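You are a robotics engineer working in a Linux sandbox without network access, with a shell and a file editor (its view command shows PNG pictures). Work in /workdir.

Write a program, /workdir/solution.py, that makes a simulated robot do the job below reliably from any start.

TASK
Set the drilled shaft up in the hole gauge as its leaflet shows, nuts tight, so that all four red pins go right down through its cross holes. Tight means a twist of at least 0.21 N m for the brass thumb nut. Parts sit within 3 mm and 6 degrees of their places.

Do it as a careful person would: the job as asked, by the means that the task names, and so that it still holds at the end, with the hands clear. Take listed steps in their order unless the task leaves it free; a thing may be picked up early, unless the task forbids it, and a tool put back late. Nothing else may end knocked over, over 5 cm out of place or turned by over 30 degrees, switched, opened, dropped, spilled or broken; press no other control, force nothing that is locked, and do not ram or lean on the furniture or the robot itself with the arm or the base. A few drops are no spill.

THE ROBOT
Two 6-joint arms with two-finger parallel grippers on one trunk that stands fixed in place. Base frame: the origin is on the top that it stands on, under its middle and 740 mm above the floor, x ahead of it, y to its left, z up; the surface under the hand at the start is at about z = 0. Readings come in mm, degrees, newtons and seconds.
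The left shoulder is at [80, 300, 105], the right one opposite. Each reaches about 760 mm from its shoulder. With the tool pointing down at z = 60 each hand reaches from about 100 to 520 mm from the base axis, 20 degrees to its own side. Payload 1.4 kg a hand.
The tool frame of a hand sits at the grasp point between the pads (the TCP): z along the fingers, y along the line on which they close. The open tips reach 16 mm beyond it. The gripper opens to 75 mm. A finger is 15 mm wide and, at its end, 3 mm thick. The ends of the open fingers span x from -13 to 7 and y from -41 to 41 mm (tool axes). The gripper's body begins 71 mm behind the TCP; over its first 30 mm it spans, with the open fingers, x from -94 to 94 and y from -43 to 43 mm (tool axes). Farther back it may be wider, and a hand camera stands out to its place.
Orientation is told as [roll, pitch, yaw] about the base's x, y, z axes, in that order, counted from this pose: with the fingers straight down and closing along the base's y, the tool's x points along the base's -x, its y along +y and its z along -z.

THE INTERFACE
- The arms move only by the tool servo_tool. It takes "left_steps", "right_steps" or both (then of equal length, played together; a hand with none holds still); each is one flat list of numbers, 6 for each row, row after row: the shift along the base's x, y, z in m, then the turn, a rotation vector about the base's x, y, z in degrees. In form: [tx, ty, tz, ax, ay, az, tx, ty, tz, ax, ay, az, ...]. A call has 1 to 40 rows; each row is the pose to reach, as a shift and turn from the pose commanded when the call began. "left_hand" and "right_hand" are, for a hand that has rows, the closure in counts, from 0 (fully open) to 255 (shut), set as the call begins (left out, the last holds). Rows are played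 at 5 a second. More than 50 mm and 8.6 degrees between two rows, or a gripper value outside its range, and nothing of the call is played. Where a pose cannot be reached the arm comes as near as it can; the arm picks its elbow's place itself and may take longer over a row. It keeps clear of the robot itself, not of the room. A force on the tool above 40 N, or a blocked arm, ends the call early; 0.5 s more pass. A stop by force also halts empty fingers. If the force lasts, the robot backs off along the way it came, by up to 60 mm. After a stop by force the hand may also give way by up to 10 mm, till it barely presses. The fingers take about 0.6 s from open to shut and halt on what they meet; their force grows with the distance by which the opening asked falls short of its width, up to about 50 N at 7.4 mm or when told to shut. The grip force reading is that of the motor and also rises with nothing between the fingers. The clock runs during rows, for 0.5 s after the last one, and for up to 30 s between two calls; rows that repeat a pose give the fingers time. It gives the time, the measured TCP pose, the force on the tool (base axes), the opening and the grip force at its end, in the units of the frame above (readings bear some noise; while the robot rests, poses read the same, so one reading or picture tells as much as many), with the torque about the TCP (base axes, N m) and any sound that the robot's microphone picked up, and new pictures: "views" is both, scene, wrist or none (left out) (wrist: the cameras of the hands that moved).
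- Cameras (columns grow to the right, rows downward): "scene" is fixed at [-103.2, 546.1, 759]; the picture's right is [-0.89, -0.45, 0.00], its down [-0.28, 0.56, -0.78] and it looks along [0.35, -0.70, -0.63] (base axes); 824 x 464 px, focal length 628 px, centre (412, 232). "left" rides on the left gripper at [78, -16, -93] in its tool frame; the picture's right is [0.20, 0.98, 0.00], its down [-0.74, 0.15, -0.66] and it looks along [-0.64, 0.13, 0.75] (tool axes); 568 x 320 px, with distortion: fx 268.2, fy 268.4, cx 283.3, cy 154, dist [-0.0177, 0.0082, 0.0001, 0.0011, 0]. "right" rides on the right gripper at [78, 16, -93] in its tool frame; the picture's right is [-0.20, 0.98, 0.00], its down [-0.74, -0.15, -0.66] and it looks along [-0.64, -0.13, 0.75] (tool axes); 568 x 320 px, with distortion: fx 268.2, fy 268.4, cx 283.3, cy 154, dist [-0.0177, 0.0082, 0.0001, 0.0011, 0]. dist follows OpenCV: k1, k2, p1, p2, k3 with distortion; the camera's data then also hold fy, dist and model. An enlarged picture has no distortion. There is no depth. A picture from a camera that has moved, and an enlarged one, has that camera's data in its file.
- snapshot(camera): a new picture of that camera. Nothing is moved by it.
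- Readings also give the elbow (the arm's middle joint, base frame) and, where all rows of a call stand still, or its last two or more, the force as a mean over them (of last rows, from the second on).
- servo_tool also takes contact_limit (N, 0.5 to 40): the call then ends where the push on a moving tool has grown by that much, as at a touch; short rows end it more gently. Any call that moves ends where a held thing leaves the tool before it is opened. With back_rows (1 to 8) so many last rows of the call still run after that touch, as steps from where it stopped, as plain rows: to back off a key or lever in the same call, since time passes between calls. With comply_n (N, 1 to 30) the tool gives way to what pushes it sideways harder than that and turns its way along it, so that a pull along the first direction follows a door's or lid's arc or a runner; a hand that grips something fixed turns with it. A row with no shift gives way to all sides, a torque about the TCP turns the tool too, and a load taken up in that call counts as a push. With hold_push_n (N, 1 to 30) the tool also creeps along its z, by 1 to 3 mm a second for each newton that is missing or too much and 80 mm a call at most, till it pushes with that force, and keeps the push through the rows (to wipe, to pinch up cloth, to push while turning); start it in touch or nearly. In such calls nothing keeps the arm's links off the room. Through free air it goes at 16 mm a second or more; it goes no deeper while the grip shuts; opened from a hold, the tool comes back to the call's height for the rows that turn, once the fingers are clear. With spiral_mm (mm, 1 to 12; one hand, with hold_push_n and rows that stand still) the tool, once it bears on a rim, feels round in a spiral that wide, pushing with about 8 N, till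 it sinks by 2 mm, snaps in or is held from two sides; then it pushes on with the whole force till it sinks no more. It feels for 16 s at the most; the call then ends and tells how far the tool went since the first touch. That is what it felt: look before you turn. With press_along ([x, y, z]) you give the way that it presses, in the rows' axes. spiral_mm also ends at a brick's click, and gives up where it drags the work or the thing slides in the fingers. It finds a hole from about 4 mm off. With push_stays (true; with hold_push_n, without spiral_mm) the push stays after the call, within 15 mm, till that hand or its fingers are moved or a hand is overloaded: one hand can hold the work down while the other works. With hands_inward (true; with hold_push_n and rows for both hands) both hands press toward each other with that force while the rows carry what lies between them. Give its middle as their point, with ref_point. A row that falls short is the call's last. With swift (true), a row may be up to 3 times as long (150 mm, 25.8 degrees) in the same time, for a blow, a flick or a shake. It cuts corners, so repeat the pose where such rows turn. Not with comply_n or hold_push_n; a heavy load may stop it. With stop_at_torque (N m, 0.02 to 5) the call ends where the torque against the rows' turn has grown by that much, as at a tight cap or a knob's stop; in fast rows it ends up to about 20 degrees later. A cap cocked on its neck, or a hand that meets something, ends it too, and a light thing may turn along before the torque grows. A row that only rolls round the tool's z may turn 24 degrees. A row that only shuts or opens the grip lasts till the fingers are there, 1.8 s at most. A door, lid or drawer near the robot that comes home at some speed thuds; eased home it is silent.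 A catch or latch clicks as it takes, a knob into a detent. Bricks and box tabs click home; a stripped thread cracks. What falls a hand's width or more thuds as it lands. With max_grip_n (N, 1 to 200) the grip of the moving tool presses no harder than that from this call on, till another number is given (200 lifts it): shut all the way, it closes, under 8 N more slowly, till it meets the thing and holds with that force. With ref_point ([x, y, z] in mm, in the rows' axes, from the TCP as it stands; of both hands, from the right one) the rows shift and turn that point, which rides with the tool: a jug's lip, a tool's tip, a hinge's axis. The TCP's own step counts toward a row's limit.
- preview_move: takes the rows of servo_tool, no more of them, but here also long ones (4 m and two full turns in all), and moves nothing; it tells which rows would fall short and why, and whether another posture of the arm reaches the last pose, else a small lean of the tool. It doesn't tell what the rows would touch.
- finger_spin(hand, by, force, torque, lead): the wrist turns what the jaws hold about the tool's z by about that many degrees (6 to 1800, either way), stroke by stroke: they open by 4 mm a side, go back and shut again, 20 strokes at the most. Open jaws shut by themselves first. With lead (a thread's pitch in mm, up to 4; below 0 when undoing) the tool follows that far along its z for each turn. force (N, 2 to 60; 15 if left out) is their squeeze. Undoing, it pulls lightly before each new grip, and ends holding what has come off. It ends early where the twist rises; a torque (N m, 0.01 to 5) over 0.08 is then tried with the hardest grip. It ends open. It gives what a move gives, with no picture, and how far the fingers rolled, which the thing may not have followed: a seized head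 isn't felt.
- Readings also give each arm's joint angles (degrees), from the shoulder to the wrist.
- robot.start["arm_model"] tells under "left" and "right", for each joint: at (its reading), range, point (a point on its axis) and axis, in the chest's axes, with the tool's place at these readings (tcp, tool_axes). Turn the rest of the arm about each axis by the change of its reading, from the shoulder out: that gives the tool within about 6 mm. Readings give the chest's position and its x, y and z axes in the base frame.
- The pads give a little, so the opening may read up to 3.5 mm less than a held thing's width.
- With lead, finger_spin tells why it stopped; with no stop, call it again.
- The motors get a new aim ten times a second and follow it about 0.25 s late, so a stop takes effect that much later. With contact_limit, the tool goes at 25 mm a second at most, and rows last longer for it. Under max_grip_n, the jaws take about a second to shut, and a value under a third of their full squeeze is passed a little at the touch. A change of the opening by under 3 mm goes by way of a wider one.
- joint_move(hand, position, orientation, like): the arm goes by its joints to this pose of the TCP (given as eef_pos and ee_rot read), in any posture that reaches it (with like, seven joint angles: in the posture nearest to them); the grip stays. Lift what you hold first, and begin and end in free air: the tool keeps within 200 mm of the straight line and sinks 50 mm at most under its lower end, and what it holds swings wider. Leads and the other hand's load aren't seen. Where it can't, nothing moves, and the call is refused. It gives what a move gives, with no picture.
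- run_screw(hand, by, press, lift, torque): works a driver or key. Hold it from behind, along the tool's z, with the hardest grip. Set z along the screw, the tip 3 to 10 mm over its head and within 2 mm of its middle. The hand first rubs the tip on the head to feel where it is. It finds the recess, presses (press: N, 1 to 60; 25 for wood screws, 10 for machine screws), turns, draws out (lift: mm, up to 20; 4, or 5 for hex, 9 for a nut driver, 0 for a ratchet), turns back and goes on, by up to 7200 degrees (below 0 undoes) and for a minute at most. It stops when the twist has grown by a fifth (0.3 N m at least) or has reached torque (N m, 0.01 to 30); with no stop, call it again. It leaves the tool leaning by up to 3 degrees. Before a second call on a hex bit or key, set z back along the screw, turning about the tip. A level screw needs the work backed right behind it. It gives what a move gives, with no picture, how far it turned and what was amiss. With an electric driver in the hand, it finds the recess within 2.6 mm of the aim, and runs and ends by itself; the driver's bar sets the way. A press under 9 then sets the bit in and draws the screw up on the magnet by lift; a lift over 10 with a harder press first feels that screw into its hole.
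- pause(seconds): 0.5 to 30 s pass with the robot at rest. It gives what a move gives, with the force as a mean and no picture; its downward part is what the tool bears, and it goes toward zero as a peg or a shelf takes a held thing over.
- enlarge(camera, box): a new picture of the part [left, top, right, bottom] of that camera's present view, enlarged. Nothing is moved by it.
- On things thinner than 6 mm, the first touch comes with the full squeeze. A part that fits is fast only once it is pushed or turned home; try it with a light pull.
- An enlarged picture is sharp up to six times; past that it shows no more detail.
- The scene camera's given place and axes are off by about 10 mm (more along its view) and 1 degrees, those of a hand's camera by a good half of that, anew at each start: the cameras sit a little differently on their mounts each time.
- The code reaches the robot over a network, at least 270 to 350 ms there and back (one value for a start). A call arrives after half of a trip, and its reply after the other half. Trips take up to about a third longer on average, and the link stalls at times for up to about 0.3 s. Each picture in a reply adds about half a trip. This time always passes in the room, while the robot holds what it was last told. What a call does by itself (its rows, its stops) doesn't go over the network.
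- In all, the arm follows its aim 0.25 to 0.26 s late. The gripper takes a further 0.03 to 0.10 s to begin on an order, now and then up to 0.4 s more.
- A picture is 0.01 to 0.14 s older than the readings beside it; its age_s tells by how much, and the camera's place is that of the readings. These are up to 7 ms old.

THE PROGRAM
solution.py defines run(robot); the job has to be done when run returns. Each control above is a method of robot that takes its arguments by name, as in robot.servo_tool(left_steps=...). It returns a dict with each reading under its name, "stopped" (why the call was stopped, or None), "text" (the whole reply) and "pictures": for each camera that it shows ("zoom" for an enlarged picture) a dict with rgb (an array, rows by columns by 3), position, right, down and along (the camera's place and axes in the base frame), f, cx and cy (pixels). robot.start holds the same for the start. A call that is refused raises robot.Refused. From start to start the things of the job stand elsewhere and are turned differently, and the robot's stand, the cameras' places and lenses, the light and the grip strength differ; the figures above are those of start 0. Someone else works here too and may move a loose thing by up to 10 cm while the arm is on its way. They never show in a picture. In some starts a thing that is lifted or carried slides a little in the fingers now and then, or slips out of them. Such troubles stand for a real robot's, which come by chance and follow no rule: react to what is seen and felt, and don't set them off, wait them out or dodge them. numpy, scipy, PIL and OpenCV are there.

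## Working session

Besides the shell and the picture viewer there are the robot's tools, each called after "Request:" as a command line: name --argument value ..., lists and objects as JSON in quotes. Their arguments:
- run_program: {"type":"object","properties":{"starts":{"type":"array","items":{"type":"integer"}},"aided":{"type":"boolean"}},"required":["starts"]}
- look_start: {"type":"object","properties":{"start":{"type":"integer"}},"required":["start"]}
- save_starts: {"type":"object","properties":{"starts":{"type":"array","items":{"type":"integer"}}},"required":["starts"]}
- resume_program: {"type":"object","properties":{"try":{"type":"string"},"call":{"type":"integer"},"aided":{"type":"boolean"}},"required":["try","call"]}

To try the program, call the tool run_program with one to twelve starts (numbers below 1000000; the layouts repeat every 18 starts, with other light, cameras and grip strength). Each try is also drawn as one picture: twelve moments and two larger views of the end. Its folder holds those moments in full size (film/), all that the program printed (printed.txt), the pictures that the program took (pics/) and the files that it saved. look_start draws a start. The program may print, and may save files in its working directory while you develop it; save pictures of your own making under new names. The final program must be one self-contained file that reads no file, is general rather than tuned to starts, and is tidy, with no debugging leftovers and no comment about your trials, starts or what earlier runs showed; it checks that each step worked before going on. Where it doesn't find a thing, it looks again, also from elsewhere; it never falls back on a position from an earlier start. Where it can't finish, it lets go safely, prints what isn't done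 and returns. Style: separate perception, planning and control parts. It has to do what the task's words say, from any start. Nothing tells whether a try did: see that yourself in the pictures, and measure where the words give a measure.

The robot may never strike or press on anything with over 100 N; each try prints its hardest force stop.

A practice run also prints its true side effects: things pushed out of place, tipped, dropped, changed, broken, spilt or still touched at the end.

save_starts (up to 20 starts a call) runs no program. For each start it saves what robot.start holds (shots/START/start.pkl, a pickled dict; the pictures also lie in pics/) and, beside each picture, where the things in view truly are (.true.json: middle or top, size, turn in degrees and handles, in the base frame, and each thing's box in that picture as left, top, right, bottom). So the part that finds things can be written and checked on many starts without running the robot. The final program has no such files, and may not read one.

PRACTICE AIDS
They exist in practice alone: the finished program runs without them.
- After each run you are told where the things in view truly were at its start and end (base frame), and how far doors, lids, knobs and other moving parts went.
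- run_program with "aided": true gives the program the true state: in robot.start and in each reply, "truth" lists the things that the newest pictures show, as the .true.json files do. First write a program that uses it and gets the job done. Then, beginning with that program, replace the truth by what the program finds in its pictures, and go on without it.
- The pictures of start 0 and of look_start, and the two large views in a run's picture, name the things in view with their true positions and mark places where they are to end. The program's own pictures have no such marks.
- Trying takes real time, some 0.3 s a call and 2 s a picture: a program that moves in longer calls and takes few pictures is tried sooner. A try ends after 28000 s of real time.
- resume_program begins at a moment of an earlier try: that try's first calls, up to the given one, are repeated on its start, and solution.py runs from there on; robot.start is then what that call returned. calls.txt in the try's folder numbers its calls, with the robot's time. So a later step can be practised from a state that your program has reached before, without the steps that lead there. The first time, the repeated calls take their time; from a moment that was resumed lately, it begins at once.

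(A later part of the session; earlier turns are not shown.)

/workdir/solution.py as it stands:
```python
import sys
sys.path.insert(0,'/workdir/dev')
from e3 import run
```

Request:
run_program --starts '[5,3]'

```text
start 5: the program ran to its end; ended at 174 s after 507 calls; force stops 0; side effects: none; picture: runs/014_start5/film.png
truly, at the start (base frame, mm): vee block middle [150.0, -221.0, 15.0], turned -21.0 degrees; vee block middle [298.0, -381.0, 15.0], turned 49.0 degrees; drilled shaft middle [384.0, 157.0, 21.0], turned -102.0 degrees; gauge bar middle [401.0, -139.0, 6.0], turned -89.0 degrees; check pin middle [98.0, 176.0, 7.0], turned -25.0 degrees; check pin middle [316.0, 233.0, 7.0], turned 163.0 degrees; check pin middle [239.0, 168.0, 30.0], turned 90.0 degrees; check pin middle [300.0, 145.0, 7.0], turned -45.0 degrees; brass thumb nut middle [333.0, -119.0, 8.0], turned -18.0 degrees; brass thumb nut middle [294.0, -242.0, 8.0], turned -18.0 degrees; long pillar middle [332.0, 306.0, 52.0], turned 90.0 degrees; roller shaft middle [332.0, 418.0, 75.0], turned 90.0 degrees; thumb nut middle [272.0, 306.0, 16.0], turned 90.0 degrees; single shaft rest middle [384.0, 157.0, 12.0], turned -102.0 degrees; pin holder middle [261.0, 190.0, 18.0], turned -90.0 degrees; kitting board middle [242.0, 362.0, 17.0], turned -90.0 degrees
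truly, at the end (base frame, mm): vee block middle [152.0, -315.0, 15.0], turned -16.0 degrees; vee block middle [298.0, -381.0, 15.0], turned 49.0 degrees; drilled shaft middle [384.0, 157.0, 21.0], turned -102.0 degrees; gauge bar middle [401.0, -139.0, 6.0], turned -89.0 degrees; check pin middle [98.0, 176.0, 7.0], turned -25.0 degrees; check pin middle [316.0, 233.0, 7.0], turned 163.0 degrees; check pin middle [239.0, 168.0, 30.0], turned 90.0 degrees; check pin middle [300.0, 145.0, 7.0], turned -45.0 degrees; brass thumb nut middle [333.0, -119.0, 8.0], turned -18.0 degrees; brass thumb nut middle [294.0, -242.0, 8.0], turned -18.0 degrees; roller shaft middle [332.0, 418.0, 75.0], turned 90.0 degrees; toothed pulley middle [272.0, 418.0, 15.0], turned 90.0 degrees; short sleeve middle [212.0, 418.0, 23.0], turned 90.0 degrees; feed roller middle [212.0, 362.0, 19.0], turned 90.0 degrees; kitting board middle [242.0, 362.0, 17.0], turned -90.0 degrees; long pillar middle [332.0, 306.0, 52.0], turned 90.0 degrees
clock: 173.5
left_eef_pos: [277.4, 452.7, 162.3]
left_ee_rot: [-0.1, -14.5, 35.0]
left_ft_force: [0.1, 0.2, 0.4]
left_moment: [-0.04, -0.01, 0.0]
left_gripper_width: 74.9
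left_finger_force: 0.1
left_joint angles: [-35.1, -4.6, 0.0, 99.8, 70.4, 89.9, -0.1]
left_elbow: [57.7, 301.6, 365.1]
right_eef_pos: [150.6, -220.7, 66.5]
right_ee_rot: [-0.1, 0.1, -20.9]
right_ft_force: [1.4, 0.4, 1.2]
right_moment: [-0.02, 0.01, 0.03]
right_gripper_width: 75.1
right_finger_force: 0.0
right_joint angles: [25.8, -27.9, 0.0, 138.9, 69.2, 90.0, 46.7]
right_elbow: [-32.6, -343.9, 336.0]
right hand out of reach, approached as far as the arm can: row 2 (row 2: the arm would meet the robot's body; short by 3.0 mm and 1.0 degrees)
right joints allow a turn about the tool's z of: [0.0, -50.0]
chest position: [0.2, 0.2, 105.1]
chest axes: [[1.0, 0.0, 0.0], [0.0, 1.0, 0.0], [0.0, 0.0, 1.0]]
['stopped', 'text', 'clock', 'left_eef_pos', 'left_ee_rot', 'left_ft_force', 'left_moment', 'left_gripper_width', 'left_finger_force', 'left_joint angles', 'left_elbow', 'right_eef_pos', 'right_ee_rot', 'right_ft_force', 'right_moment', 'right_gripper_width', 'right_finger_force', 'right_joint angles', 'right_elbow', 'right hand out of reach, approached as far as the arm can', "right joints allow a turn about the tool's z of", 'chest position', 'chest axes', 'pictures']
[ 25.77 -27.87 138.84  69.17  90.    46.67] [ 26.09 -26.64 144.27  62.41  90.    47.09]

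start 3: the program ran to its end; ended at 165 s after 507 calls; force stops 0; side effects: none; picture: runs/014_start3/film.png
truly, at the start (base frame, mm): vee block middle [158.0, 1.0, 15.0], turned 166.0 degrees; vee block middle [416.0, -62.0, 15.0], turned -116.0 degrees; drilled shaft middle [417.0, 65.0, 21.0], turned -88.0 degrees; gauge bar middle [430.0, -260.0, 6.0], turned -89.0 degrees; check pin middle [169.0, 188.0, 7.0], turned 109.0 degrees; check pin middle [351.0, 185.0, 30.0], turned 77.0 degrees; check pin middle [134.0, 98.0, 7.0], turned -144.0 degrees; check pin middle [322.0, 125.0, 30.0], turned -90.0 degrees; brass thumb nut middle [291.0, -263.0, 8.0], turned -119.0 degrees; brass thumb nut middle [233.0, -336.0, 8.0], turned 22.0 degrees; long pillar middle [382.0, 256.0, 52.0], turned 90.0 degrees; roller shaft middle [382.0, 368.0, 75.0], turned 90.0 degrees; toothed pulley middle [322.0, 368.0, 15.0], turned 90.0 degrees; kitting board middle [292.0, 312.0, 17.0], turned -90.0 degrees; feed roller middle [262.0, 312.0, 19.0], turned 90.0 degrees; pin holder middle [324.0, 169.0, 18.0], turned -103.0 degrees
truly, at the end (base frame, mm): vee block middle [158.0, 1.0, 15.0], turned 166.0 degrees; vee block middle [416.0, -62.0, 15.0], turned -116.0 degrees; drilled shaft middle [417.0, 65.0, 21.0], turned -88.0 degrees; gauge bar middle [430.0, -260.0, 6.0], turned -89.0 degrees; check pin middle [169.0, 188.0, 7.0], turned 109.0 degrees; check pin middle [134.0, 98.0, 7.0], turned -144.0 degrees; check pin middle [322.0, 125.0, 30.0], turned -90.0 degrees; brass thumb nut middle [291.0, -263.0, 8.0], turned -119.0 degrees; brass thumb nut middle [233.0, -336.0, 8.0], turned 22.0 degrees; roller shaft middle [382.0,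 368.0, 75.0], turned 90.0 degrees; short sleeve middle [262.0, 368.0, 23.0], turned 90.0 degrees; feed unit base middle [261.0, 510.0, 63.0], turned -90.0 degrees; toothed pulley middle [322.0, 368.0, 15.0], turned 90.0 degrees; bronze bush middle [202.0, 368.0, 17.0], turned 90.0 degrees; top plate middle [381.0, 510.0, 5.0], turned -90.0 degrees; kitting board middle [292.0, 312.0, 17.0], turned -90.0 degrees
clock: 165.3
left_eef_pos: [278.6, 449.5, 164.9]
left_ee_rot: [-0.1, -14.5, 35.0]
left_ft_force: [0.3, 0.6, 0.0]
left_moment: [-0.03, -0.01, -0.01]
left_gripper_width: 74.9
left_finger_force: 0.1
left_joint angles: [-34.4, -4.7, 0.0, 99.2, 70.9, 90.0, 0.6]
left_elbow: [57.6, 298.8, 370.8]
right_eef_pos: [151.7, -219.8, 61.9]
right_ee_rot: [-0.2, 0.0, -20.9]
right_ft_force: [1.1, 0.5, 1.6]
right_moment: [0.02, 0.06, 0.02]
right_gripper_width: 74.8
right_finger_force: 0.1
right_joint angles: [26.1, -27.4, 0.0, 139.6, 67.9, 90.2, 47.0]
right_elbow: [-31.3, -342.6, 339.8]
right hand out of reach, approached as far as the arm can: row 4 (row 4: the arm would meet the robot's body; short by 4.0 mm and 1.0 degrees)
right joints allow a turn about the tool's z of: [0.0, -50.0]
chest position: [-0.0, 0.1, 105.0]
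chest axes: [[1.0, 0.0, 0.0], [0.0, 1.0, 0.0], [0.0, 0.0, 1.0]]
['stopped', 'text', 'clock', 'left_eef_pos', 'left_ee_rot', 'left_ft_force', 'left_moment', 'left_gripper_width', 'left_finger_force', 'left_joint angles', 'left_elbow', 'right_eef_pos', 'right_ee_rot', 'right_ft_force', 'right_moment', 'right_gripper_width', 'right_finger_force', 'right_joint angles', 'right_elbow', 'right hand out of reach, approached as far as the arm can', "right joints allow a turn about the tool's z of", 'chest position', 'chest axes', 'pictures']
[ 26.06 -27.33 139.6   67.87  90.14  46.96] [ 26.09 -26.64 144.27  62.41  90.    47.09]
```

```bash
cd /workdir; ls; ls dev dev/src; wc -l dev/src/*.py; cat dev/sol.sh; cat dev/build.py; cat dev/ed.py
```

```text
dev
pics
runs
shots
solution.py
start0
dev:
__pycache__
baseobs.pkl
build.py
dbg.py
e1.py
e2.py
e3.py
ed.py
exp.py
f.sh
final.py
finger.pkl
finger2.pkl
harness.py
kin.py
kin0.py
lg.sh
lib.py
mont.py
sol.sh
src
t_arm.py
t_arm2.py
t_base.py
t_col.py
t_det.py
t_finger.py
t_finger0.py
t_finger2.py
t_p2.py
t_parts.py
t_plan.py
t_show.py
truth.py

dev/src:
00_head.py
10_geometry.py
20_shape.py
25_hand.py
30_parts.py
40_bench.py
50_routes.py
55_plan.py
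60_control.py
70_job.py
   20 dev/src/00_head.py
  156 dev/src/10_geometry.py
  330 dev/src/20_shape.py
  140 dev/src/25_hand.py
  160 dev/src/30_parts.py
  326 dev/src/40_bench.py
  180 dev/src/50_routes.py
  179 dev/src/55_plan.py
  130 dev/src/60_control.py
  404 dev/src/70_job.py
 2025 total
#!/bin/bash
cd /workdir/dev; python3 build.py
if [ -z "$1" ]; then L="from harness import run"; else L="import harness; run=harness.resume('/workdir/runs/$1/state_$2.pkl')"; fi
printf "import sys\nsys.path.insert(0,'/workdir/dev')\n$L\n" > /workdir/solution.py
cd /workdir; python3 -c "import solution"
import glob,sys,re
src=''.join(open(f).read() for f in sorted(glob.glob('/workdir/dev/src/*.py'))).rstrip()+'\n'
open('/workdir/dev/lib.py','w').write(src)
final=''.join(l for l in src.splitlines(True) if '#DEV' not in l)
open('/workdir/dev/final.py','w').write(final)
import glob
def sub(old,new,count=1):
    hits=[f for f in glob.glob('/workdir/dev/src/*.py') if old in open(f).read()]
    assert len(hits)==1,(hits,old)
    s=open(hits[0]).read();assert count==0 or s.count(old)==count,(s.count(old),old)
    open(hits[0],'w').write(s.replace(old,new))
def between(a,b,new):
    hits=[f for f in glob.glob('/workdir/dev/src/*.py') if a in open(f).read()]
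    assert len(hits)==1,(hits,a)
    s=open(hits[0]).read();assert s.count(a)==1,a;i=s.index(a);j=s.index(b,i+len(a)) if b else len(s)
    open(hits[0],'w').write(s[:i]+new+s[j:])
```

```bash
cd /workdir/dev/src; cat 00_head.py 10_geometry.py 25_hand.py
```

```text
"""Sets the drilled shaft up in the hole gauge, in the order of its leaflet.

Lengths are in mm and angles in degrees, unless a name says otherwise. A pose is a 4 x 4 matrix.
"""
import copy
import functools
import itertools
from collections import namedtuple

import cv2
import numpy as np
from scipy.optimize import least_squares
from scipy.spatial import ConvexHull
from scipy.spatial.transform import Rotation

cv2.setNumThreads(1)

TRACE = []  #DEV
def trace(*a):  #DEV
    for f in TRACE: f(*a)  #DEV

# ======================================================================================
# Geometry and kinematics
# ======================================================================================

X, Y, Z = np.eye(3)
DOWN = np.diag([-1.0, 1.0, -1.0])       # tool axes with the fingers straight down
JOINT_LOW = np.array([-148.0, -88.0, 2.0, -88.0, 2.0, -118.0])
JOINT_HIGH = np.array([173.0, 118.0, 175.0, 88.0, 178.0, 118.0])
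SIDE = {"right": 1, "left": -1}


def rot_x(angle):
    c, s = np.cos(np.radians(angle)), np.sin(np.radians(angle))
    return np.array([[1, 0, 0], [0, c, -s], [0, s, c]])


def rot_y(angle):
    c, s = np.cos(np.radians(angle)), np.sin(np.radians(angle))
    return np.array([[c, 0, s], [0, 1, 0], [-s, 0, c]])


def rot_z(angle):
    c, s = np.cos(np.radians(angle)), np.sin(np.radians(angle))
    return np.array([[c, -s, 0], [s, c, 0], [0, 0, 1]])


def turn(vector):
    """The rotation matrix of a rotation vector."""
    return cv2.Rodrigues(np.radians(np.asarray(vector, float)))[0]


def turn_vector(rotation):
    return Rotation.from_matrix(rotation).as_rotvec(degrees=True)


def unit(vector):
    vector = np.asarray(vector, float)
    return vector / np.maximum(np.linalg.norm(vector, axis=-1, keepdims=True), 1e-12)


def norm(vector):
    return float(np.linalg.norm(vector))


def ramp(value, low, high):
    return np.clip((value - low) / (high - low), 0, 1)


def angle_between(a, b):
    return float(np.degrees(np.arccos(np.clip(unit(a) @ unit(b), -1, 1))))


def swing(a, b):
    """The smallest rotation that takes direction a to direction b."""
    axis = np.cross(a, b)
    if norm(axis) < 1e-9:
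        axis = np.cross(a, X if abs(unit(a)[0]) < 0.9 else Y)
    return turn(unit(axis) * angle_between(a, b))


def heading(vector):
    return float(np.degrees(np.arctan2(vector[1], vector[0])))


def pose(position=(0, 0, 0), rotation=None):
    result = np.eye(4)
    result[:3, 3] = position
    if rotation is not None:
        result[:3, :3] = rotation
    return result


def inverse(frame):
    return pose(-frame[:3, :3].T @ frame[:3, 3], frame[:3, :3].T)


def carry(frame, points):
    """Points given in a frame, as seen from that frame's parent."""
    return np.asarray(points, float) @ frame[:3, :3].T + frame[:3, 3]


def shifted(frame, shift):
    return pose(shift) @ frame


def small_move(move):
    """The pose of six numbers: a shift, then a rotation vector."""
    return pose(move[:3], turn(move[3:]))


def as_move(frame):
    return np.r_[frame[:3, 3], turn_vector(frame[:3, :3])]


def blend(a, b, share):
    change = turn_vector(b[:3, :3] @ a[:3, :3].T)
    return pose(a[:3, 3] + share * (b[:3, 3] - a[:3, 3]), turn(share * change) @ a[:3, :3])


def spread(shift, angle, frame=None):
    """Covariance of a small move with these deviations along and about the axes of frame."""
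    result = np.diag(np.r_[np.broadcast_to(shift, 3), np.broadcast_to(angle, 3)] ** 2.0)
    return result if frame is None else carry_spread(frame, result)


def carry_spread(frame, covariance):
    """A covariance of small moves of frame, told in the axes of that frame's parent."""
    rotation, (x, y, z) = frame[:3, :3], np.radians(frame[:3, 3])
    adjoint = np.zeros((6, 6))
    adjoint[:3, :3] = adjoint[3:, 3:] = rotation
    adjoint[:3, 3:] = np.array([[0, -z, y], [z, 0, -x], [-y, x, 0]]) @ rotation
    return adjoint @ covariance @ adjoint.T


def arm_frames(side, joints):
    """Poses of the shoulder, the elbow, the wrist's two joints and the tool."""
    sign = SIDE[side]
    rotation = rot_z(sign * joints[0])
    position = np.array([60.0, -300.0 * sign, 105.0]) + 20 * rotation[:, 0]
    frames = []
    for step, link in ((rot_y(joints[1]), (0, 0, 264)), (rot_y(joints[2] - 90), (245, 0, 60)),
                       (rot_y(joints[3] - 90), (0, 0, -74)),
                       (rot_x(sign * (90 - joints[4])) @ rot_z(-sign * joints[5]), (-44, 0, -166.3))):
        rotation = rotation @ step
        frames.append(pose(position, rotation))
        position = position + rotation @ link
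    return frames + [pose(position, rotation @ DOWN)]


def tool_pose(side, joints):
    return arm_frames(side, joints)[-1]


def solve_joints(side, tool):
    """The six joint angles for a tool pose, elbow up; None where the arm is too short."""
    sign = SIDE[side]
    wrist = carry(tool, (-44, 0, -166.3)) - (60, -300 * sign, 105)
    base = heading(wrist)
    m = rot_z(-base) @ tool[:3, :3] @ DOWN
    pitch, lean, roll = np.degrees([np.arctan2(m[0, 2], m[2, 2]), -np.arcsin(np.clip(m[1, 2], -1, 1)),
                                    np.arctan2(m[1, 0], m[1, 1])])
    ahead, _, up = rot_z(-base) @ wrist - 20 * X + rot_y(pitch) @ (74 * Z)
    upper, fore = 264.0, np.hypot(245, 60)
    cosine = (ahead ** 2 + up ** 2 - upper ** 2 - fore ** 2) / (2 * upper * fore)
    if abs(cosine) > 1:
        return None
    bend = np.arccos(cosine)
    shoulder = np.degrees(np.arctan2(ahead, up) - np.arctan2(fore * np.sin(bend), upper + fore * cosine))
    elbow = np.degrees(bend + np.arctan2(60, 245))
    return np.array([sign * base, shoulder, elbow, pitch - shoulder - elbow + 180, 90 - sign * lean, -sign * roll])


def joint_margin(joints):
    return float(min((joints - JOINT_LOW).min(), (JOINT_HIGH - joints).min()))



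# ======================================================================================
# Perception: the robot's own hands and arms
# ======================================================================================

OPEN = 75.0
MOUNTS = {"right": small_move([77.9, 15.75, -93.5, -29.44, -36.2, 96.93]),
          "left": small_move([77.7, -16.25, -94.7, -34.25, -27.9, 74.75])}
# Sections of a finger: place along the tool's z, far end along its x, thickness.
FINGER = np.array([(14.0, -8.0, 3.0), (-13.4, -32.0, 7.7), (-50.8, -72.0, 23.3), (-64.0, -85.0, 23.3)])
FINGER_FRONT = 6.3


def finger_shape(opening):
    """The edges of the fingers that the hand's camera sees, and the solids that block its view."""
    shape = Shape(pitch=1.5)
    for sign in (1, -1):
        def corner(x, y, z):
            return np.array([x, sign * (y + opening / 2), z])
        tip, tip_out, heel = corner(6.2, -0.5, 13.4), corner(6.2, 3.0, 13.4), corner(-8.1, -0.3, 10.9)
        kink, shoulder, root = corner(6.3, 7.7, -13.4), corner(6.3, 23.3, -50.8), corner(6.3, 23.3, -63.0)
        inward, outward = -sign * Y, sign * Y + 0.3 * Z
        shape.edge(tip_out, kink, X, outward)
        shape.edge(kink + 0.05 * (shoulder - kink), shoulder + 0.05 * (kink - shoulder), X, outward)
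        shape.edge(shoulder - 2 * Z, root + 2 * Z, X, sign * Y)
        shape.edge(tip, tip_out, X, Z, 2)
        shape.edge(tip - 6 * Z + 0.35 * sign * Y, corner(6.5, 3.1, -50.6), X, inward, 0.4)
        shape.edge(tip, heel, inward, Z)
        shape.edge(heel, corner(-46.5, 1.9, -32.3), inward, 0.7 * Z - X)
        if sign > 0:
            shape.edge(root - 2 * Y, root - 16 * Y, X, -Z)
    return shape


def finger_cover(opening):
    cover = Shape()
    for sign in (1, -1):
        for sections in zip(FINGER, FINGER[1:]):
            cover.solid([(x, sign * (opening / 2 + y), z) for z, back, thickness in sections
                         for x in (back, FINGER_FRONT) for y in ((14 - z) / 30 - 0.4, thickness)])
    cover.solid(list(itertools.product((-94, 9), (-48, 48), (-100, -62))))
    return cover


@functools.lru_cache(maxsize=None)
def hand_spheres(opening):
    """Spheres (middle, radius) that wrap the hand, in the tool's frame."""
    rows = []
    for z in (16, 12, 7, 1, -6, -13, -21, -30, -40, -51, -62):
        back, thickness = (np.interp(-z, -FINGER[:, 0], FINGER[:, k]) for k in (1, 2))
        if z == 16:
            back = 0
        places = np.linspace(back, FINGER_FRONT, 2 + int((FINGER_FRONT - back) / (6 + (16 - z) / 8)))
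        for x, y, sign in itertools.product(places, (0, thickness), (1, -1)):
            rows.append((x, sign * (opening / 2 + y), z, 0.05 * (16 - z)))
    rows += [(x, y, -86, 22) for x in (-76, -44, -12) for y in (-28, 0, 28)]
    rows += [(-44, 0, -115, 42), (15, 0, -108, 16), (45, 0, -102, 16), (80, -12, -96, 24), (80, 12, -96, 24)]
    return np.array(rows, float)


class ArmModel:
    """Where a hand and its camera truly are, and the motor angles that take them to a place."""

    # Joint offsets, sag of four joints per N m, move of the arm's foot, move of the camera.
    USUAL = np.r_[0, 0, -1, 0, 0, 0, 0.04, 0.25, 0.1, 0.3, 0, 0, 0, 0, -1, 0, np.zeros(6)]
    SPREAD = np.r_[[2] * 6, 0.04, 0.15, 0.15, 0.3, 12, 12, 6, 1, 1, 1, [0.6] * 3, [0.2] * 3]

    def __init__(self, side):
        self.side = side
        self.foot = np.array([60.0, -300.0 * SIDE[side], 0.0])
        self.seen_mount = MOUNTS[side]
        self._set(self.USUAL)

    def _set(self, errors):
        self.offsets, self.sag = errors[:6], errors[6:10]
        self.stand = pose(self.foot) @ small_move(errors[10:16]) @ pose(-self.foot)
        self.stand_back = inverse(self.stand)
        self.mount = self.seen_mount @ small_move(errors[16:])

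    def _bend(self, joints):
        _, shoulder, elbow, wrist, lean, _ = np.radians(joints)
        pitch = shoulder + elbow + wrist
        at_wrist = 1.7 * np.sin(pitch)
        at_elbow = at_wrist + 5.3 * np.sin(shoulder + elbow - 0.24)
        loads = (at_elbow + 8.8 * np.sin(shoulder), at_elbow, at_wrist, -0.6 * np.cos(lean) * np.cos(pitch))
        bend = self.offsets.copy()
        bend[1:5] += self.sag * loads
        return bend

    def tool(self, joints):
        return self.stand @ tool_pose(self.side, joints + self._bend(joints))

    def camera(self, joints):
        return self.tool(joints) @ self.mount

    def joints(self, tool, margin=-np.inf):
        """Motor angles for a tool pose; None unless all are at least margin inside their ranges."""
        true = solve_joints(self.side, self.stand_back @ tool)
        if true is None:
            return None
        joints = true - self._bend(true - self._bend(true - self.offsets))
        return joints if joint_margin(joints) >= margin else None

    def spheres(self, joints, carried):
        """Spheres that wrap the wrist, and those that it carries (given in the tool's frame)."""
        _, _, wrist, roll, tool = (self.stand @ f for f in arm_frames(self.side, joints + self._bend(joints)))
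        return np.vstack([np.c_[carry(tool, carried[:, :3]), carried[:, 3]],
                          np.r_[wrist[:3, 3], 45], np.r_[roll[:3, 3], 48]])

    def find_mount(self, picture):
        """Places the camera on the hand by the open fingers in its picture; gives the fit's score."""
        shape, usual = finger_shape(OPEN), MOUNTS[self.side]
        doubt = spread((3.5, 4.0, 6.5), 0.5, usual)
        fits = [fit_shape(shape, inverse(usual), doubt, [picture], (), (6, 3, 1.5), inverse(usual @ pose(shift)))
                for shift in itertools.product((-5, 5), (-8, 0, 8), (-6, 6))]
        best = fit_shape(shape, inverse(usual), doubt, [picture], (), (2, 1, 0.6),
                         max(fits, key=lambda fit: fit.support).pose)
        self.mount = self.seen_mount = inverse(best.pose)
        return best.score

    def calibrate(self, landmark, sightings, movable):
        """Fits the arm's errors to sightings (motor angles, pose before the camera) of a landmark.

        Gives the landmark's pose, which may slide on the table if movable, and the misfit.
        """
        def moved(scaled):
            x, y, yaw = scaled[-3:] * (40, 40, 6) * movable
            return landmark @ pose((x, y, 0), rot_z(yaw))

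        def misses(scaled):
            self._set(self.USUAL + scaled[:-3] * self.SPREAD)
            place = moved(scaled)
            moves = [as_move(inverse(self.camera(joints) @ seen) @ place) for joints, seen in sightings]
            return np.r_[(np.array(moves) / (0.7, 0.7, 0.7, 0.25, 0.25, 0.25)).ravel(), scaled]

        scaled = np.zeros(len(self.USUAL) + 3)
        for loss in ("linear", "soft_l1"):
            scaled = least_squares(misses, scaled, loss=loss, f_scale=2, ftol=1e-3, max_nfev=15).x
        return moved(scaled), float(np.median(np.abs(misses(scaled)[:6 * len(sightings)])))
```

```bash
cd /workdir/dev/src; cat 30_parts.py 50_routes.py
```

```text
# ======================================================================================
# The parts of the gauge: how they look, lie and may be gripped, and where they belong
# ======================================================================================

PLATE = 18.0                    # height of the base's top
BAR_LEVEL = PLATE + 35          # height of the posts
STUDS, DOWELS, PIN_HOLES = (101.1, -101.1), (61.2, -61.2), (13, -13, 39, -39)
ALONG_X = pose(rotation=np.array([Y, Z, X]).T)

# A way of lying: the footprint (half sizes, at a level) that a tint then fills, and poses that share it.
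Lie = namedtuple("Lie", "tint level footprint poses fallen", defaults=[False])
# A place in the gauge: how far above it the part first touches, and the points that must meet.
Seat = namedtuple("Seat", "name kind pose entry feelers")


class Grip:
    """The tool's pose in the part's frame, the width between the fingers and a penalty."""

    def __init__(self, tool, width, cost):
        self.tool, self.width, self.cost = tool, width, cost


class Kind:
    """A kind of thing; twins are the turns after which it is the same as before."""

    def __init__(self, name, count, shape, boxes, lies, twins=(), grips=(), spheres=()):
        self.name, self.count, self.shape, self.boxes, self.lies = name, count, shape, boxes, lies
        self.twins = [pose(rotation=twin) for twin in twins]
        self.grips, self.spheres = grips, np.array(spheres, float)
        self.middle = (shape.corners.min(0) + shape.corners.max(0)) / 2
        self.size = float(np.linalg.norm(shape.corners - self.middle, axis=1).max())
        self.heart = carry(inverse(lies[0].poses[0]), lies[0].level * Z)


def grip_at(bite, closing, tilt, width, place, cost=0.0):
    """A grip from above, tilted about its closing axis, with the point bite at place in the tool."""
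    ahead = turn(np.multiply(closing, tilt)) @ -Z
    rotation = np.array([np.cross(closing, ahead), closing, ahead]).T
    return Grip(pose(bite - rotation @ place, rotation), width, cost)


def lying(middle, rotation, height, span):
    """Poses with the point middle at a height, turned about the upright through a span of angles."""
    return [pose(height * Z, rot_z(yaw) @ rotation) @ pose(-middle) for yaw in range(0, span, 30)]


def make_base():
    shape = Shape(teal, 2.5)
    shape.block((-125, -44.85, 2.4), (125, 44.85, PLATE), 0.5)
    boxes = [((-125, -45, 0), (125, 45, PLATE), 0)]
    for x in STUDS:
        top = BAR_LEVEL + 24.2
        shape.lathe(pose((x, 0, 0)), [(0, PLATE), (10, PLATE), (10, BAR_LEVEL - 1.6), (8.4, BAR_LEVEL),
                                      (4, BAR_LEVEL), (4, top - 1), (3, top), (0, top)])
        boxes += [((x - 10, -10, 0), (x + 10, 10, BAR_LEVEL), 10), ((x - 4, -4, 0), (x + 4, 4, top), 4)]
    for x, y in itertools.product(DOWELS, (13, -13)):
        shape.lathe(pose((x, y, PLATE)), [(0, 0), (2.95, 0), (2.95, 8), (2.35, 8.6), (0, 8.6)])
        boxes.append(((x - 3, y - 3, 0), (x + 3, y + 3, PLATE + 8.6), 3))
    return Kind("base", 1, shape, boxes, [Lie(teal, 12, (125, 45), [pose()])])


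def make_holder():
    shape = Shape(None, 2.5)
    shape.block((-40, -40, 0), (40, 40, 35), 0.5)
    return Kind("pin holder", 1, shape, [((-41, -41, 0), (41, 41, 35), 0)], [Lie(wood, 22, (42, 42), [pose()])])


def make_vee():
    shape = Shape(None, 1.5)
    half = [(0, 0), (23, 0), (23, 30), (11, 30), (0, 19)]
    shape.prism(ALONG_X, half[1:] + [(-y, z) for y, z in half[3:0:-1]], -10, 10)
    for sign in (1, -1):
        shape.solid([(x, sign * y, z) for x in (-10, 10) for y, z in half])
    middle = 15 * Z
    lies = [Lie(slate, height, (27, 27), lying(middle, rotation, height, span), rotation[2, 2] < 1)
            for rotation, height, span in ((rot_x(0), 15, 180), (rot_y(90), 10, 360), (rot_x(90), 23, 360),
                                           (rot_x(180), 15, 180))]
    grips = [grip_at(middle, closing, tilt, width, (-2, 0, 8), cost)
             for closing, width, cost in ((Y, 46, 0), (X, 20, 3)) for tilt in range(-180, 180, 15)]
    spheres = [(x, y, z, 5) for x in (-6, 6) for y in (-19, -6, 6, 19) for z in (5, 25)]
    return Kind("vee block", 2, shape, [((-10, -23, 0), (10, 23, 30), 0)], lies, (rot_z(0), rot_z(180)), grips, spheres)


def make_shaft():
    shape = Shape(lit, 2.5)
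    half = [(5, 73.8), (4, 73.8), (4, 90), (0, 90)]
    shape.lathe(ALONG_X, [(r, -x) for r, x in half[::-1]] + half)
    angles = np.radians(np.arange(15, 360, 30.0))
    radial = np.c_[np.cos(angles), np.sin(angles), 0 * angles]
    for x, sign in itertools.product(PIN_HOLES, (1, -1)):
        rim = 1.6 * radial + np.sqrt(25 - (1.6 * radial[:, 1:2]) ** 2) * sign * Z
        outward = unit(rim * (0, 1, 1))
        shape.add(rim + x * X, unit(np.cross(outward, radial)), outward, -outward - 0.1 * radial, 2, True)
    lies = [Lie(unwooden, 21, (68, 4.5), [pose((x, 0, 21)) for x in range(-21, 22, 7)]),
            Lie(bright, 5, (90, 4.5), [pose(5 * Z, rot_x(roll)) for roll in range(0, 180, 30)], True)]
    grips = [grip_at(0 * Z, Y, tilt, 10, (-2, 0, depth), cost) for tilt in (0, 15, -15) for depth, cost in ((6, 0), (11, 8))]
    grips = [Grip(pose(rotation=rot_x(roll)) @ grip.tool, 10, grip.cost) for grip in grips for roll in range(-90, 90, 10)]
    twins = [rot_z(yaw) @ rot_x(roll) for yaw in (0, 180) for roll in (0, 180)]
    return Kind("shaft", 1, shape, [((-90, -5, -5), (90, 5, 5), 0)], lies, twins, grips,
                [(x, 0, 0, 5) for x in np.linspace(-86, 86, 19)])


def make_bar():
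    shape = Shape(yellow, 2.5)
    shape.prism(pose(), [(-116, -14), (116, -14), (116, 14), (-116, 14)], 0, 12)
    shape.solid(list(itertools.product((-116, 116), (-14, 14), (0, 10.3))))
    for x, radius in [(x, 1.78) for x in PIN_HOLES] + [(x, 4.28) for x in STUDS]:
        shape.ring(pose(x * X), radius + 1.4, 12, (0, 1), (-1, 1))
        shape.ring(pose(x * X), radius, 10.6, (-1, 1), (-1, 0))
    grips = [grip_at(6 * Z, Y, tilt, 28, (-1, 0, 10)) for tilt in (0, 10, -10, 20, -20)]
    return Kind("bar", 1, shape, [((-116, -14, 0), (116, 14, 12), 0)], [Lie(yellow, 9, (116, 14), [pose()])],
                (rot_z(0), rot_z(180)), grips, [(x, y, 6, 6) for x in np.linspace(-111, 111, 21) for y in (-9, 9)])


def make_nut():
    shape = Shape(None, 1.5, 0.8)
    shape.lathe(pose(), [(0, 7), (14.6, 7), (14.6, 16), (0, 16)])
    shape.lathe(pose(), [(0, 0), (8, 0), (8, 7), (0, 7)], 0.5)
    shape.ring(pose(), 4.9, 16, (0, 1), (-1, 1))
    shape.ring(pose(), 4.9, 0, (0, -1), (-1, -1))
    lies = [Lie(brass, 13, (14, 14), [pose()]), Lie(brass, 8, (14, 14), [pose(16 * Z, rot_x(180))], True)]
    grips = [grip_at(11.5 * Z, Y, tilt, 29.5, (0, 0, 7.5)) for tilt in (0, 15, -15, 30, -30)]
    spheres = [(9 * np.cos(a), 9 * np.sin(a), 11, 6) for a in np.arange(8) * np.pi / 4] + [(0, 0, 7, 7)]
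    return Kind("thumb nut", 2, shape, [((-15, -15, 0), (15, 15, 16), 15)], lies,
                [rot_z(yaw) for yaw in range(0, 360, 15)], grips, spheres)


def make_pin():
    shape = Shape(red, 1.2)
    shape.lathe(pose(), [(0, 0), (6, 0), (7, 1), (7, 19), (6, 20), (0, 20)], tinted=True)
    shape.lathe(pose(), [(0, -30), (0.4, -30), (1.4, -25.6), (1.4, 0), (0, 0)], 0.5)
    lies = [Lie(red, 45, (8, 8), [pose(35 * Z)]), Lie(red, 7, (8, 8), lying(10 * Z, rot_y(90), 7, 360))]
    grips = [grip_at(10 * Z, Y, tilt, 14, (-1, 0, 9)) for tilt in (0, -15, 15, -30)]
    grips += [grip_at(11 * Z, Y, tilt, 14, (-2, 0, 9.5)) for tilt in (-55, -62, -70, -80, -90, -105, 70, 90, 110)]
    spheres = [(0, 0, z, 7) for z in (5, 15)] + [(0, 0, z, 2) for z in (-7, -14, -21, -28)]
    return Kind("pin", 4, shape, [((-7, -7, 0), (7, 7, 20), 7), ((-1.5, -1.5, -30), (1.5, 1.5, 0), 1.5)], lies,
                [rot_z(yaw) for yaw in range(0, 360, 15)], grips, spheres)


BASE, HOLDER, VEE, SHAFT, BAR, NUT, PIN = (
    make() for make in (make_base, make_holder, make_vee, make_shaft, make_bar, make_nut, make_pin))
LOOSE_KINDS = (HOLDER, BAR, SHAFT, VEE, NUT, PIN)
SHAFT_REST = ((-72, -20, -21), (72, 20, -12), 0), ((-72, -20, -21), (-50, 20, 2), 0), ((50, -20, -21), (72, 20, 2), 0)
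STEPS = [[Seat("vee block %d" % (i + 1), VEE, pose((x, 0, PLATE)), 8.6, (13 * Y, -13 * Y)) for i, x in enumerate(DOWELS)],
         [Seat("shaft", SHAFT, pose((0, 0, PLATE + 26.07)), 5, [(x, 0, z) for x in DOWELS for z in (-7, 7)])],
         [Seat("bar", BAR, pose(BAR_LEVEL * Z), 24.2, [x * X for x in STUDS])],
         [Seat("thumb nut %d" % (i + 1), NUT, pose((x, 0, BAR_LEVEL + 12)), 12.2, (0 * Z, 16 * Z))
          for i, x in enumerate(STUDS)],
         [Seat("pin %d" % (i + 1), PIN, pose((x, 0, BAR_LEVEL + 12)), 30, (-30 * Z, -10 * Z))
          for i, x in enumerate(PIN_HOLES)]]
SEATS = [seat for step in STEPS for seat in step]


def misfit(seat, place):
    """How far a part, at a pose in the gauge's frame, is beside its seat and how far above it."""
    misses = min((carry(place, seat.feelers) - carry(seat.pose @ twin, seat.feelers) for twin in seat.kind.twins),
                 key=lambda misses: misses.std(0).sum())
    return float(np.linalg.norm(misses[:, :2], axis=1).max()), float(misses[:, 2].max())


# ======================================================================================
# Planning: free space, routes and viewpoints
# ======================================================================================

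MARGIN = 3.0        # kept from the ends of the joints' ranges
HUB = np.array([-5.0, 100, 70, 90, 0])      # the arm drawn in and high, whatever the first joint's angle
PARK = np.r_[-35, HUB]
FREE_SPOTS = [(0, -0.22, 1), (0.5, -0.25, 1), (-0.5, -0.25, 1)]     # lines of sight past the fingers


class Obstacles:
    """The table and boxes with rounded upright edges, each given as (pose, half sizes, radius)."""

    def __init__(self, boxes):
        backs = np.array([inverse(box[0]) for box in boxes])
        self.turns, self.shifts = backs[:, :3, :3].transpose(0, 2, 1), backs[:, None, :3, 3]
        self.radii = np.array([[box[2]] for box in boxes], float)
        self.cores = np.array([[box[1]] for box in boxes], float) - self.radii[..., None] * (1, 1, 0)

    def _distances(self, points, chosen=slice(None)):
        gaps = np.abs(points @ self.turns[chosen] + self.shifts[chosen]) - self.cores[chosen]
        x, y, z = gaps[..., 0], gaps[..., 1], gaps[..., 2]
        flat = np.hypot(np.maximum(x, 0), np.maximum(y, 0)) + np.minimum(np.maximum(x, y), 0) - self.radii[chosen]
        return np.hypot(np.maximum(flat, 0), np.maximum(z, 0)) + np.minimum(np.maximum(flat, z), 0)

    def clearance(self, spheres, table=0.0):
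        """The least gap to the spheres, with the table taken as lying at that height."""
        least = (spheres[:, 2] - spheres[:, 3]).min() - table
        middle = spheres[:, :3].mean(0)
        size = (np.linalg.norm(spheres[:, :3] - middle, axis=1) + spheres[:, 3]).max()
        near = self._distances(middle[None])[:, 0] - size < min(least, 40)
        if near.any():
            least = min(least, (self._distances(spheres[:, :3], near) - spheres[:, 3]).min())
        return float(min(least, 40))


def upright_box(low, high, radius=0.0, frame=np.eye(4)):
    low, high = np.array(low, float), np.array(high, float)
    return frame @ pose((low + high) / 2), (high - low) / 2, radius


def upright_cylinder(x, y, radius, low, high):
    return upright_box((x - radius, y - radius, low), (x + radius, y + radius, high), radius)


ROBOT_BOXES = [upright_cylinder(60, y, 50, 0, 200) for y in (-300, 300)] + [upright_cylinder(0, 0, 58, 0, 160),
                                                                            upright_cylinder(-30, 0, 45, 160, 400)]
UNKNOWN_LAYER = upright_box((60, -900, 0), (480, 900, 60))


def room_boxes(frame):
    """What is kept clear of around the gauge: the leaflets behind it and the other kit to its left."""
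    return ROBOT_BOXES + [upright_box((-900, 0, 0), (300, 30, 330), 0, frame @ pose(186 * Y, rot_x(-25))),
                          upright_box((-900, -130, 0), (-294, 130, 40), 0, frame),
                          upright_box((-340, 75, 0), (-302, 115, 100), 0, frame),
                          upright_box((-900, -130, 0), (-400, 130, 145), 0, frame)]


def obstacles_of(bench, without=None, extra=()):
    boxes = [box for thing in bench.things if thing is not without for box in thing.boxes]
    return Obstacles(room_boxes(bench.frame) + bench.rest + boxes + list(extra))


def leaning(model, tool):
    """Motor angles for a tool pose, leant outward about the TCP as far as the arm's reach asks."""
    axis = unit(np.cross(tool[:3, 3] - model.foot, Z))
    for lean in range(0, 60, 3):
        joints = model.joints(pose(tool[:3, 3], turn(lean * axis) @ tool[:3, :3]), MARGIN - 1)
        if joints is not None:
            return joints
    return None


def straight(model, start, goal, step=10.0):
    """Motor angles along the straight way between two tool poses; None if it leaves the reach."""
    count = 1 + int(norm(goal[:3, 3] - start[:3, 3]) / step)
    postures = [leaning(model, blend(start, goal, (i + 1) / count)) for i in range(count)]
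    return None if any(joints is None for joints in postures) else postures


def arch(model, start, goal, obstacles, carried):
    """The room to spare, and legs of motor angles that go up, across and down no higher than need be."""
    ends = [model.tool(joints) for joints in (start, goal)]
    rooms = [obstacles.clearance(model.spheres(joints, carried)) for joints in (start, goal)]

    def spare_room(joints):
        place = model.tool(joints)[:3, 3]
        wanted = min(25, *(room + 0.25 * norm(place - end[:3, 3]) for room, end in zip(rooms, ends)))
        return obstacles.clearance(model.spheres(joints, carried)) - wanted + 2

    best, most = [], -np.inf
    for height in (0, 70, 100, 130, 160, 200, 250, 300):
        climbs = [straight(model, end, shifted(end, (height - end[2, 3]) * Z), 20) if height > end[2, 3] + 5 else []
                  for end in ends]
        if any(climb is None for climb in climbs):
            continue
        up, down = [start] + climbs[0], climbs[1][::-1] + [goal]
        across = list(np.linspace(up[-1], down[0], 2 + int(np.abs((up[-1] - down[0]) * (3, 3, 3, 2, 2, 1)).max() / 9)))
        spare = min(map(spare_room, up[1:] + across + down[:-1]))
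        if spare > most:
            best, most = [leg for leg in (up, across, down) if len(leg) > 1], spare
        if spare >= 0:
            break
    return most, best


def route(model, start, goal, obstacles, carried):
    """Legs of motor angles to a goal, by way of a drawn-in posture if need be; None if there is no room."""
    ways = [arch(model, start, goal, obstacles, carried)]
    for share in (0.5, 0, 1):
        if max(spare for spare, _ in ways) > -6:
            break
        hub = np.r_[start[0] + share * (goal[0] - start[0]), HUB]
        (first, there), (second, on) = (arch(model, a, b, obstacles, carried) for a, b in ((start, hub), (hub, goal)))
        ways.append((min(first, second), there + on))
    spare, legs = max(ways, key=lambda way: way[0])
    trace('route', spare, len(ways))  #DEV
    return legs if spare > -20 else None


def viewpoints(model, target, distance, spot=FREE_SPOTS[0]):
    """Motor angles, with the line of sight, that bring a point to a spot of the picture."""
    azimuth = rot_z(heading(target - model.foot))
    for pitch, lean, yaw in itertools.product(range(-60, 31, 15), range(-45, 46, 15), range(-120, 121, 30)):
        rotation = azimuth @ rot_y(pitch) @ rot_x(lean) @ rot_z(yaw) @ DOWN
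        sight = rotation @ model.mount[:3, :3] @ unit(spot)
        if sight[2] < -0.55:
            joints = model.joints(pose(target - distance * sight - rotation @ model.mount[:3, 3], rotation), MARGIN + 2)
            if joints is not None:
                yield joints, sight


def best_viewpoint(model, target, distance, obstacles, start, shunned=()):
    """A steep view of a point that is soon reached, along another line than the shunned ones."""
    def cost(candidate):
        joints, sight = candidate
        return (angle_between(sight, -Z) + 0.08 * np.abs(joints - start).sum()
                + 2 * sum(max(0, 35 - angle_between(sight, other)) for other in shunned))

    hand = hand_spheres(OPEN)
    for further, spot in itertools.product((0, -40, 40, -80, 100), FREE_SPOTS):
        for joints, sight in sorted(viewpoints(model, np.asarray(target, float), distance + further, spot), key=cost):
            if obstacles.clearance(model.spheres(joints, hand)) > 20:
                return joints, sight
    return None, None


def varied_viewpoints(model, target, obstacles, start, count):
    """Postures as unlike each other as may be that all show a point, in a short order."""
    hand = hand_spheres(OPEN)
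    free = np.array([joints for distance in (210, 290) for joints, _ in viewpoints(model, target, distance)
                     if abs(joints[4] - 90) < 40 and obstacles.clearance(model.spheres(joints, hand)) > 20])
    if len(free) < count:
        return list(free)
    scaled = free * (2, 1, 1, 1, 1.3, 0.6)
    picked = [int(np.abs(free - start).sum(1).argmin())]
    while len(picked) < count:
        picked.append(int(np.linalg.norm(scaled[:, None] - scaled[picked], axis=2).min(1).argmax()))
    tour = [start]
    while picked:
        picked.sort(key=lambda i: -np.abs(free[i] - tour[-1]).max())
        tour.append(free[picked.pop()])
    return tour[1:]


def next_look(bench, foot):
    """The point to look at next for what is missing."""
    def fresh(points):
        return 0.4 ** sum(np.linalg.norm((points - point)[..., :2], axis=-1) < 35 for point, _ in bench.looks)

    def handy(points):
        return np.where(np.linalg.norm((points - foot)[..., :2], axis=-1) < 400, 1, 0.5)

    worth = cv2.GaussianBlur(bench.unseen, (0, 0), 3.5, borderType=cv2.BORDER_CONSTANT) * fresh(bench.cells) * handy(bench.cells)
    choices = [(worth.max(), bench.cells.reshape(-1, 3)[worth.argmax()])]
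    choices += [(merit * fresh(point) * handy(point), point) for merit, kind, point in bench.hints
                if bench.missing(kind) and not bench.taken(point, kind)]
    return max(choices, key=lambda choice: choice[0])[1]
```

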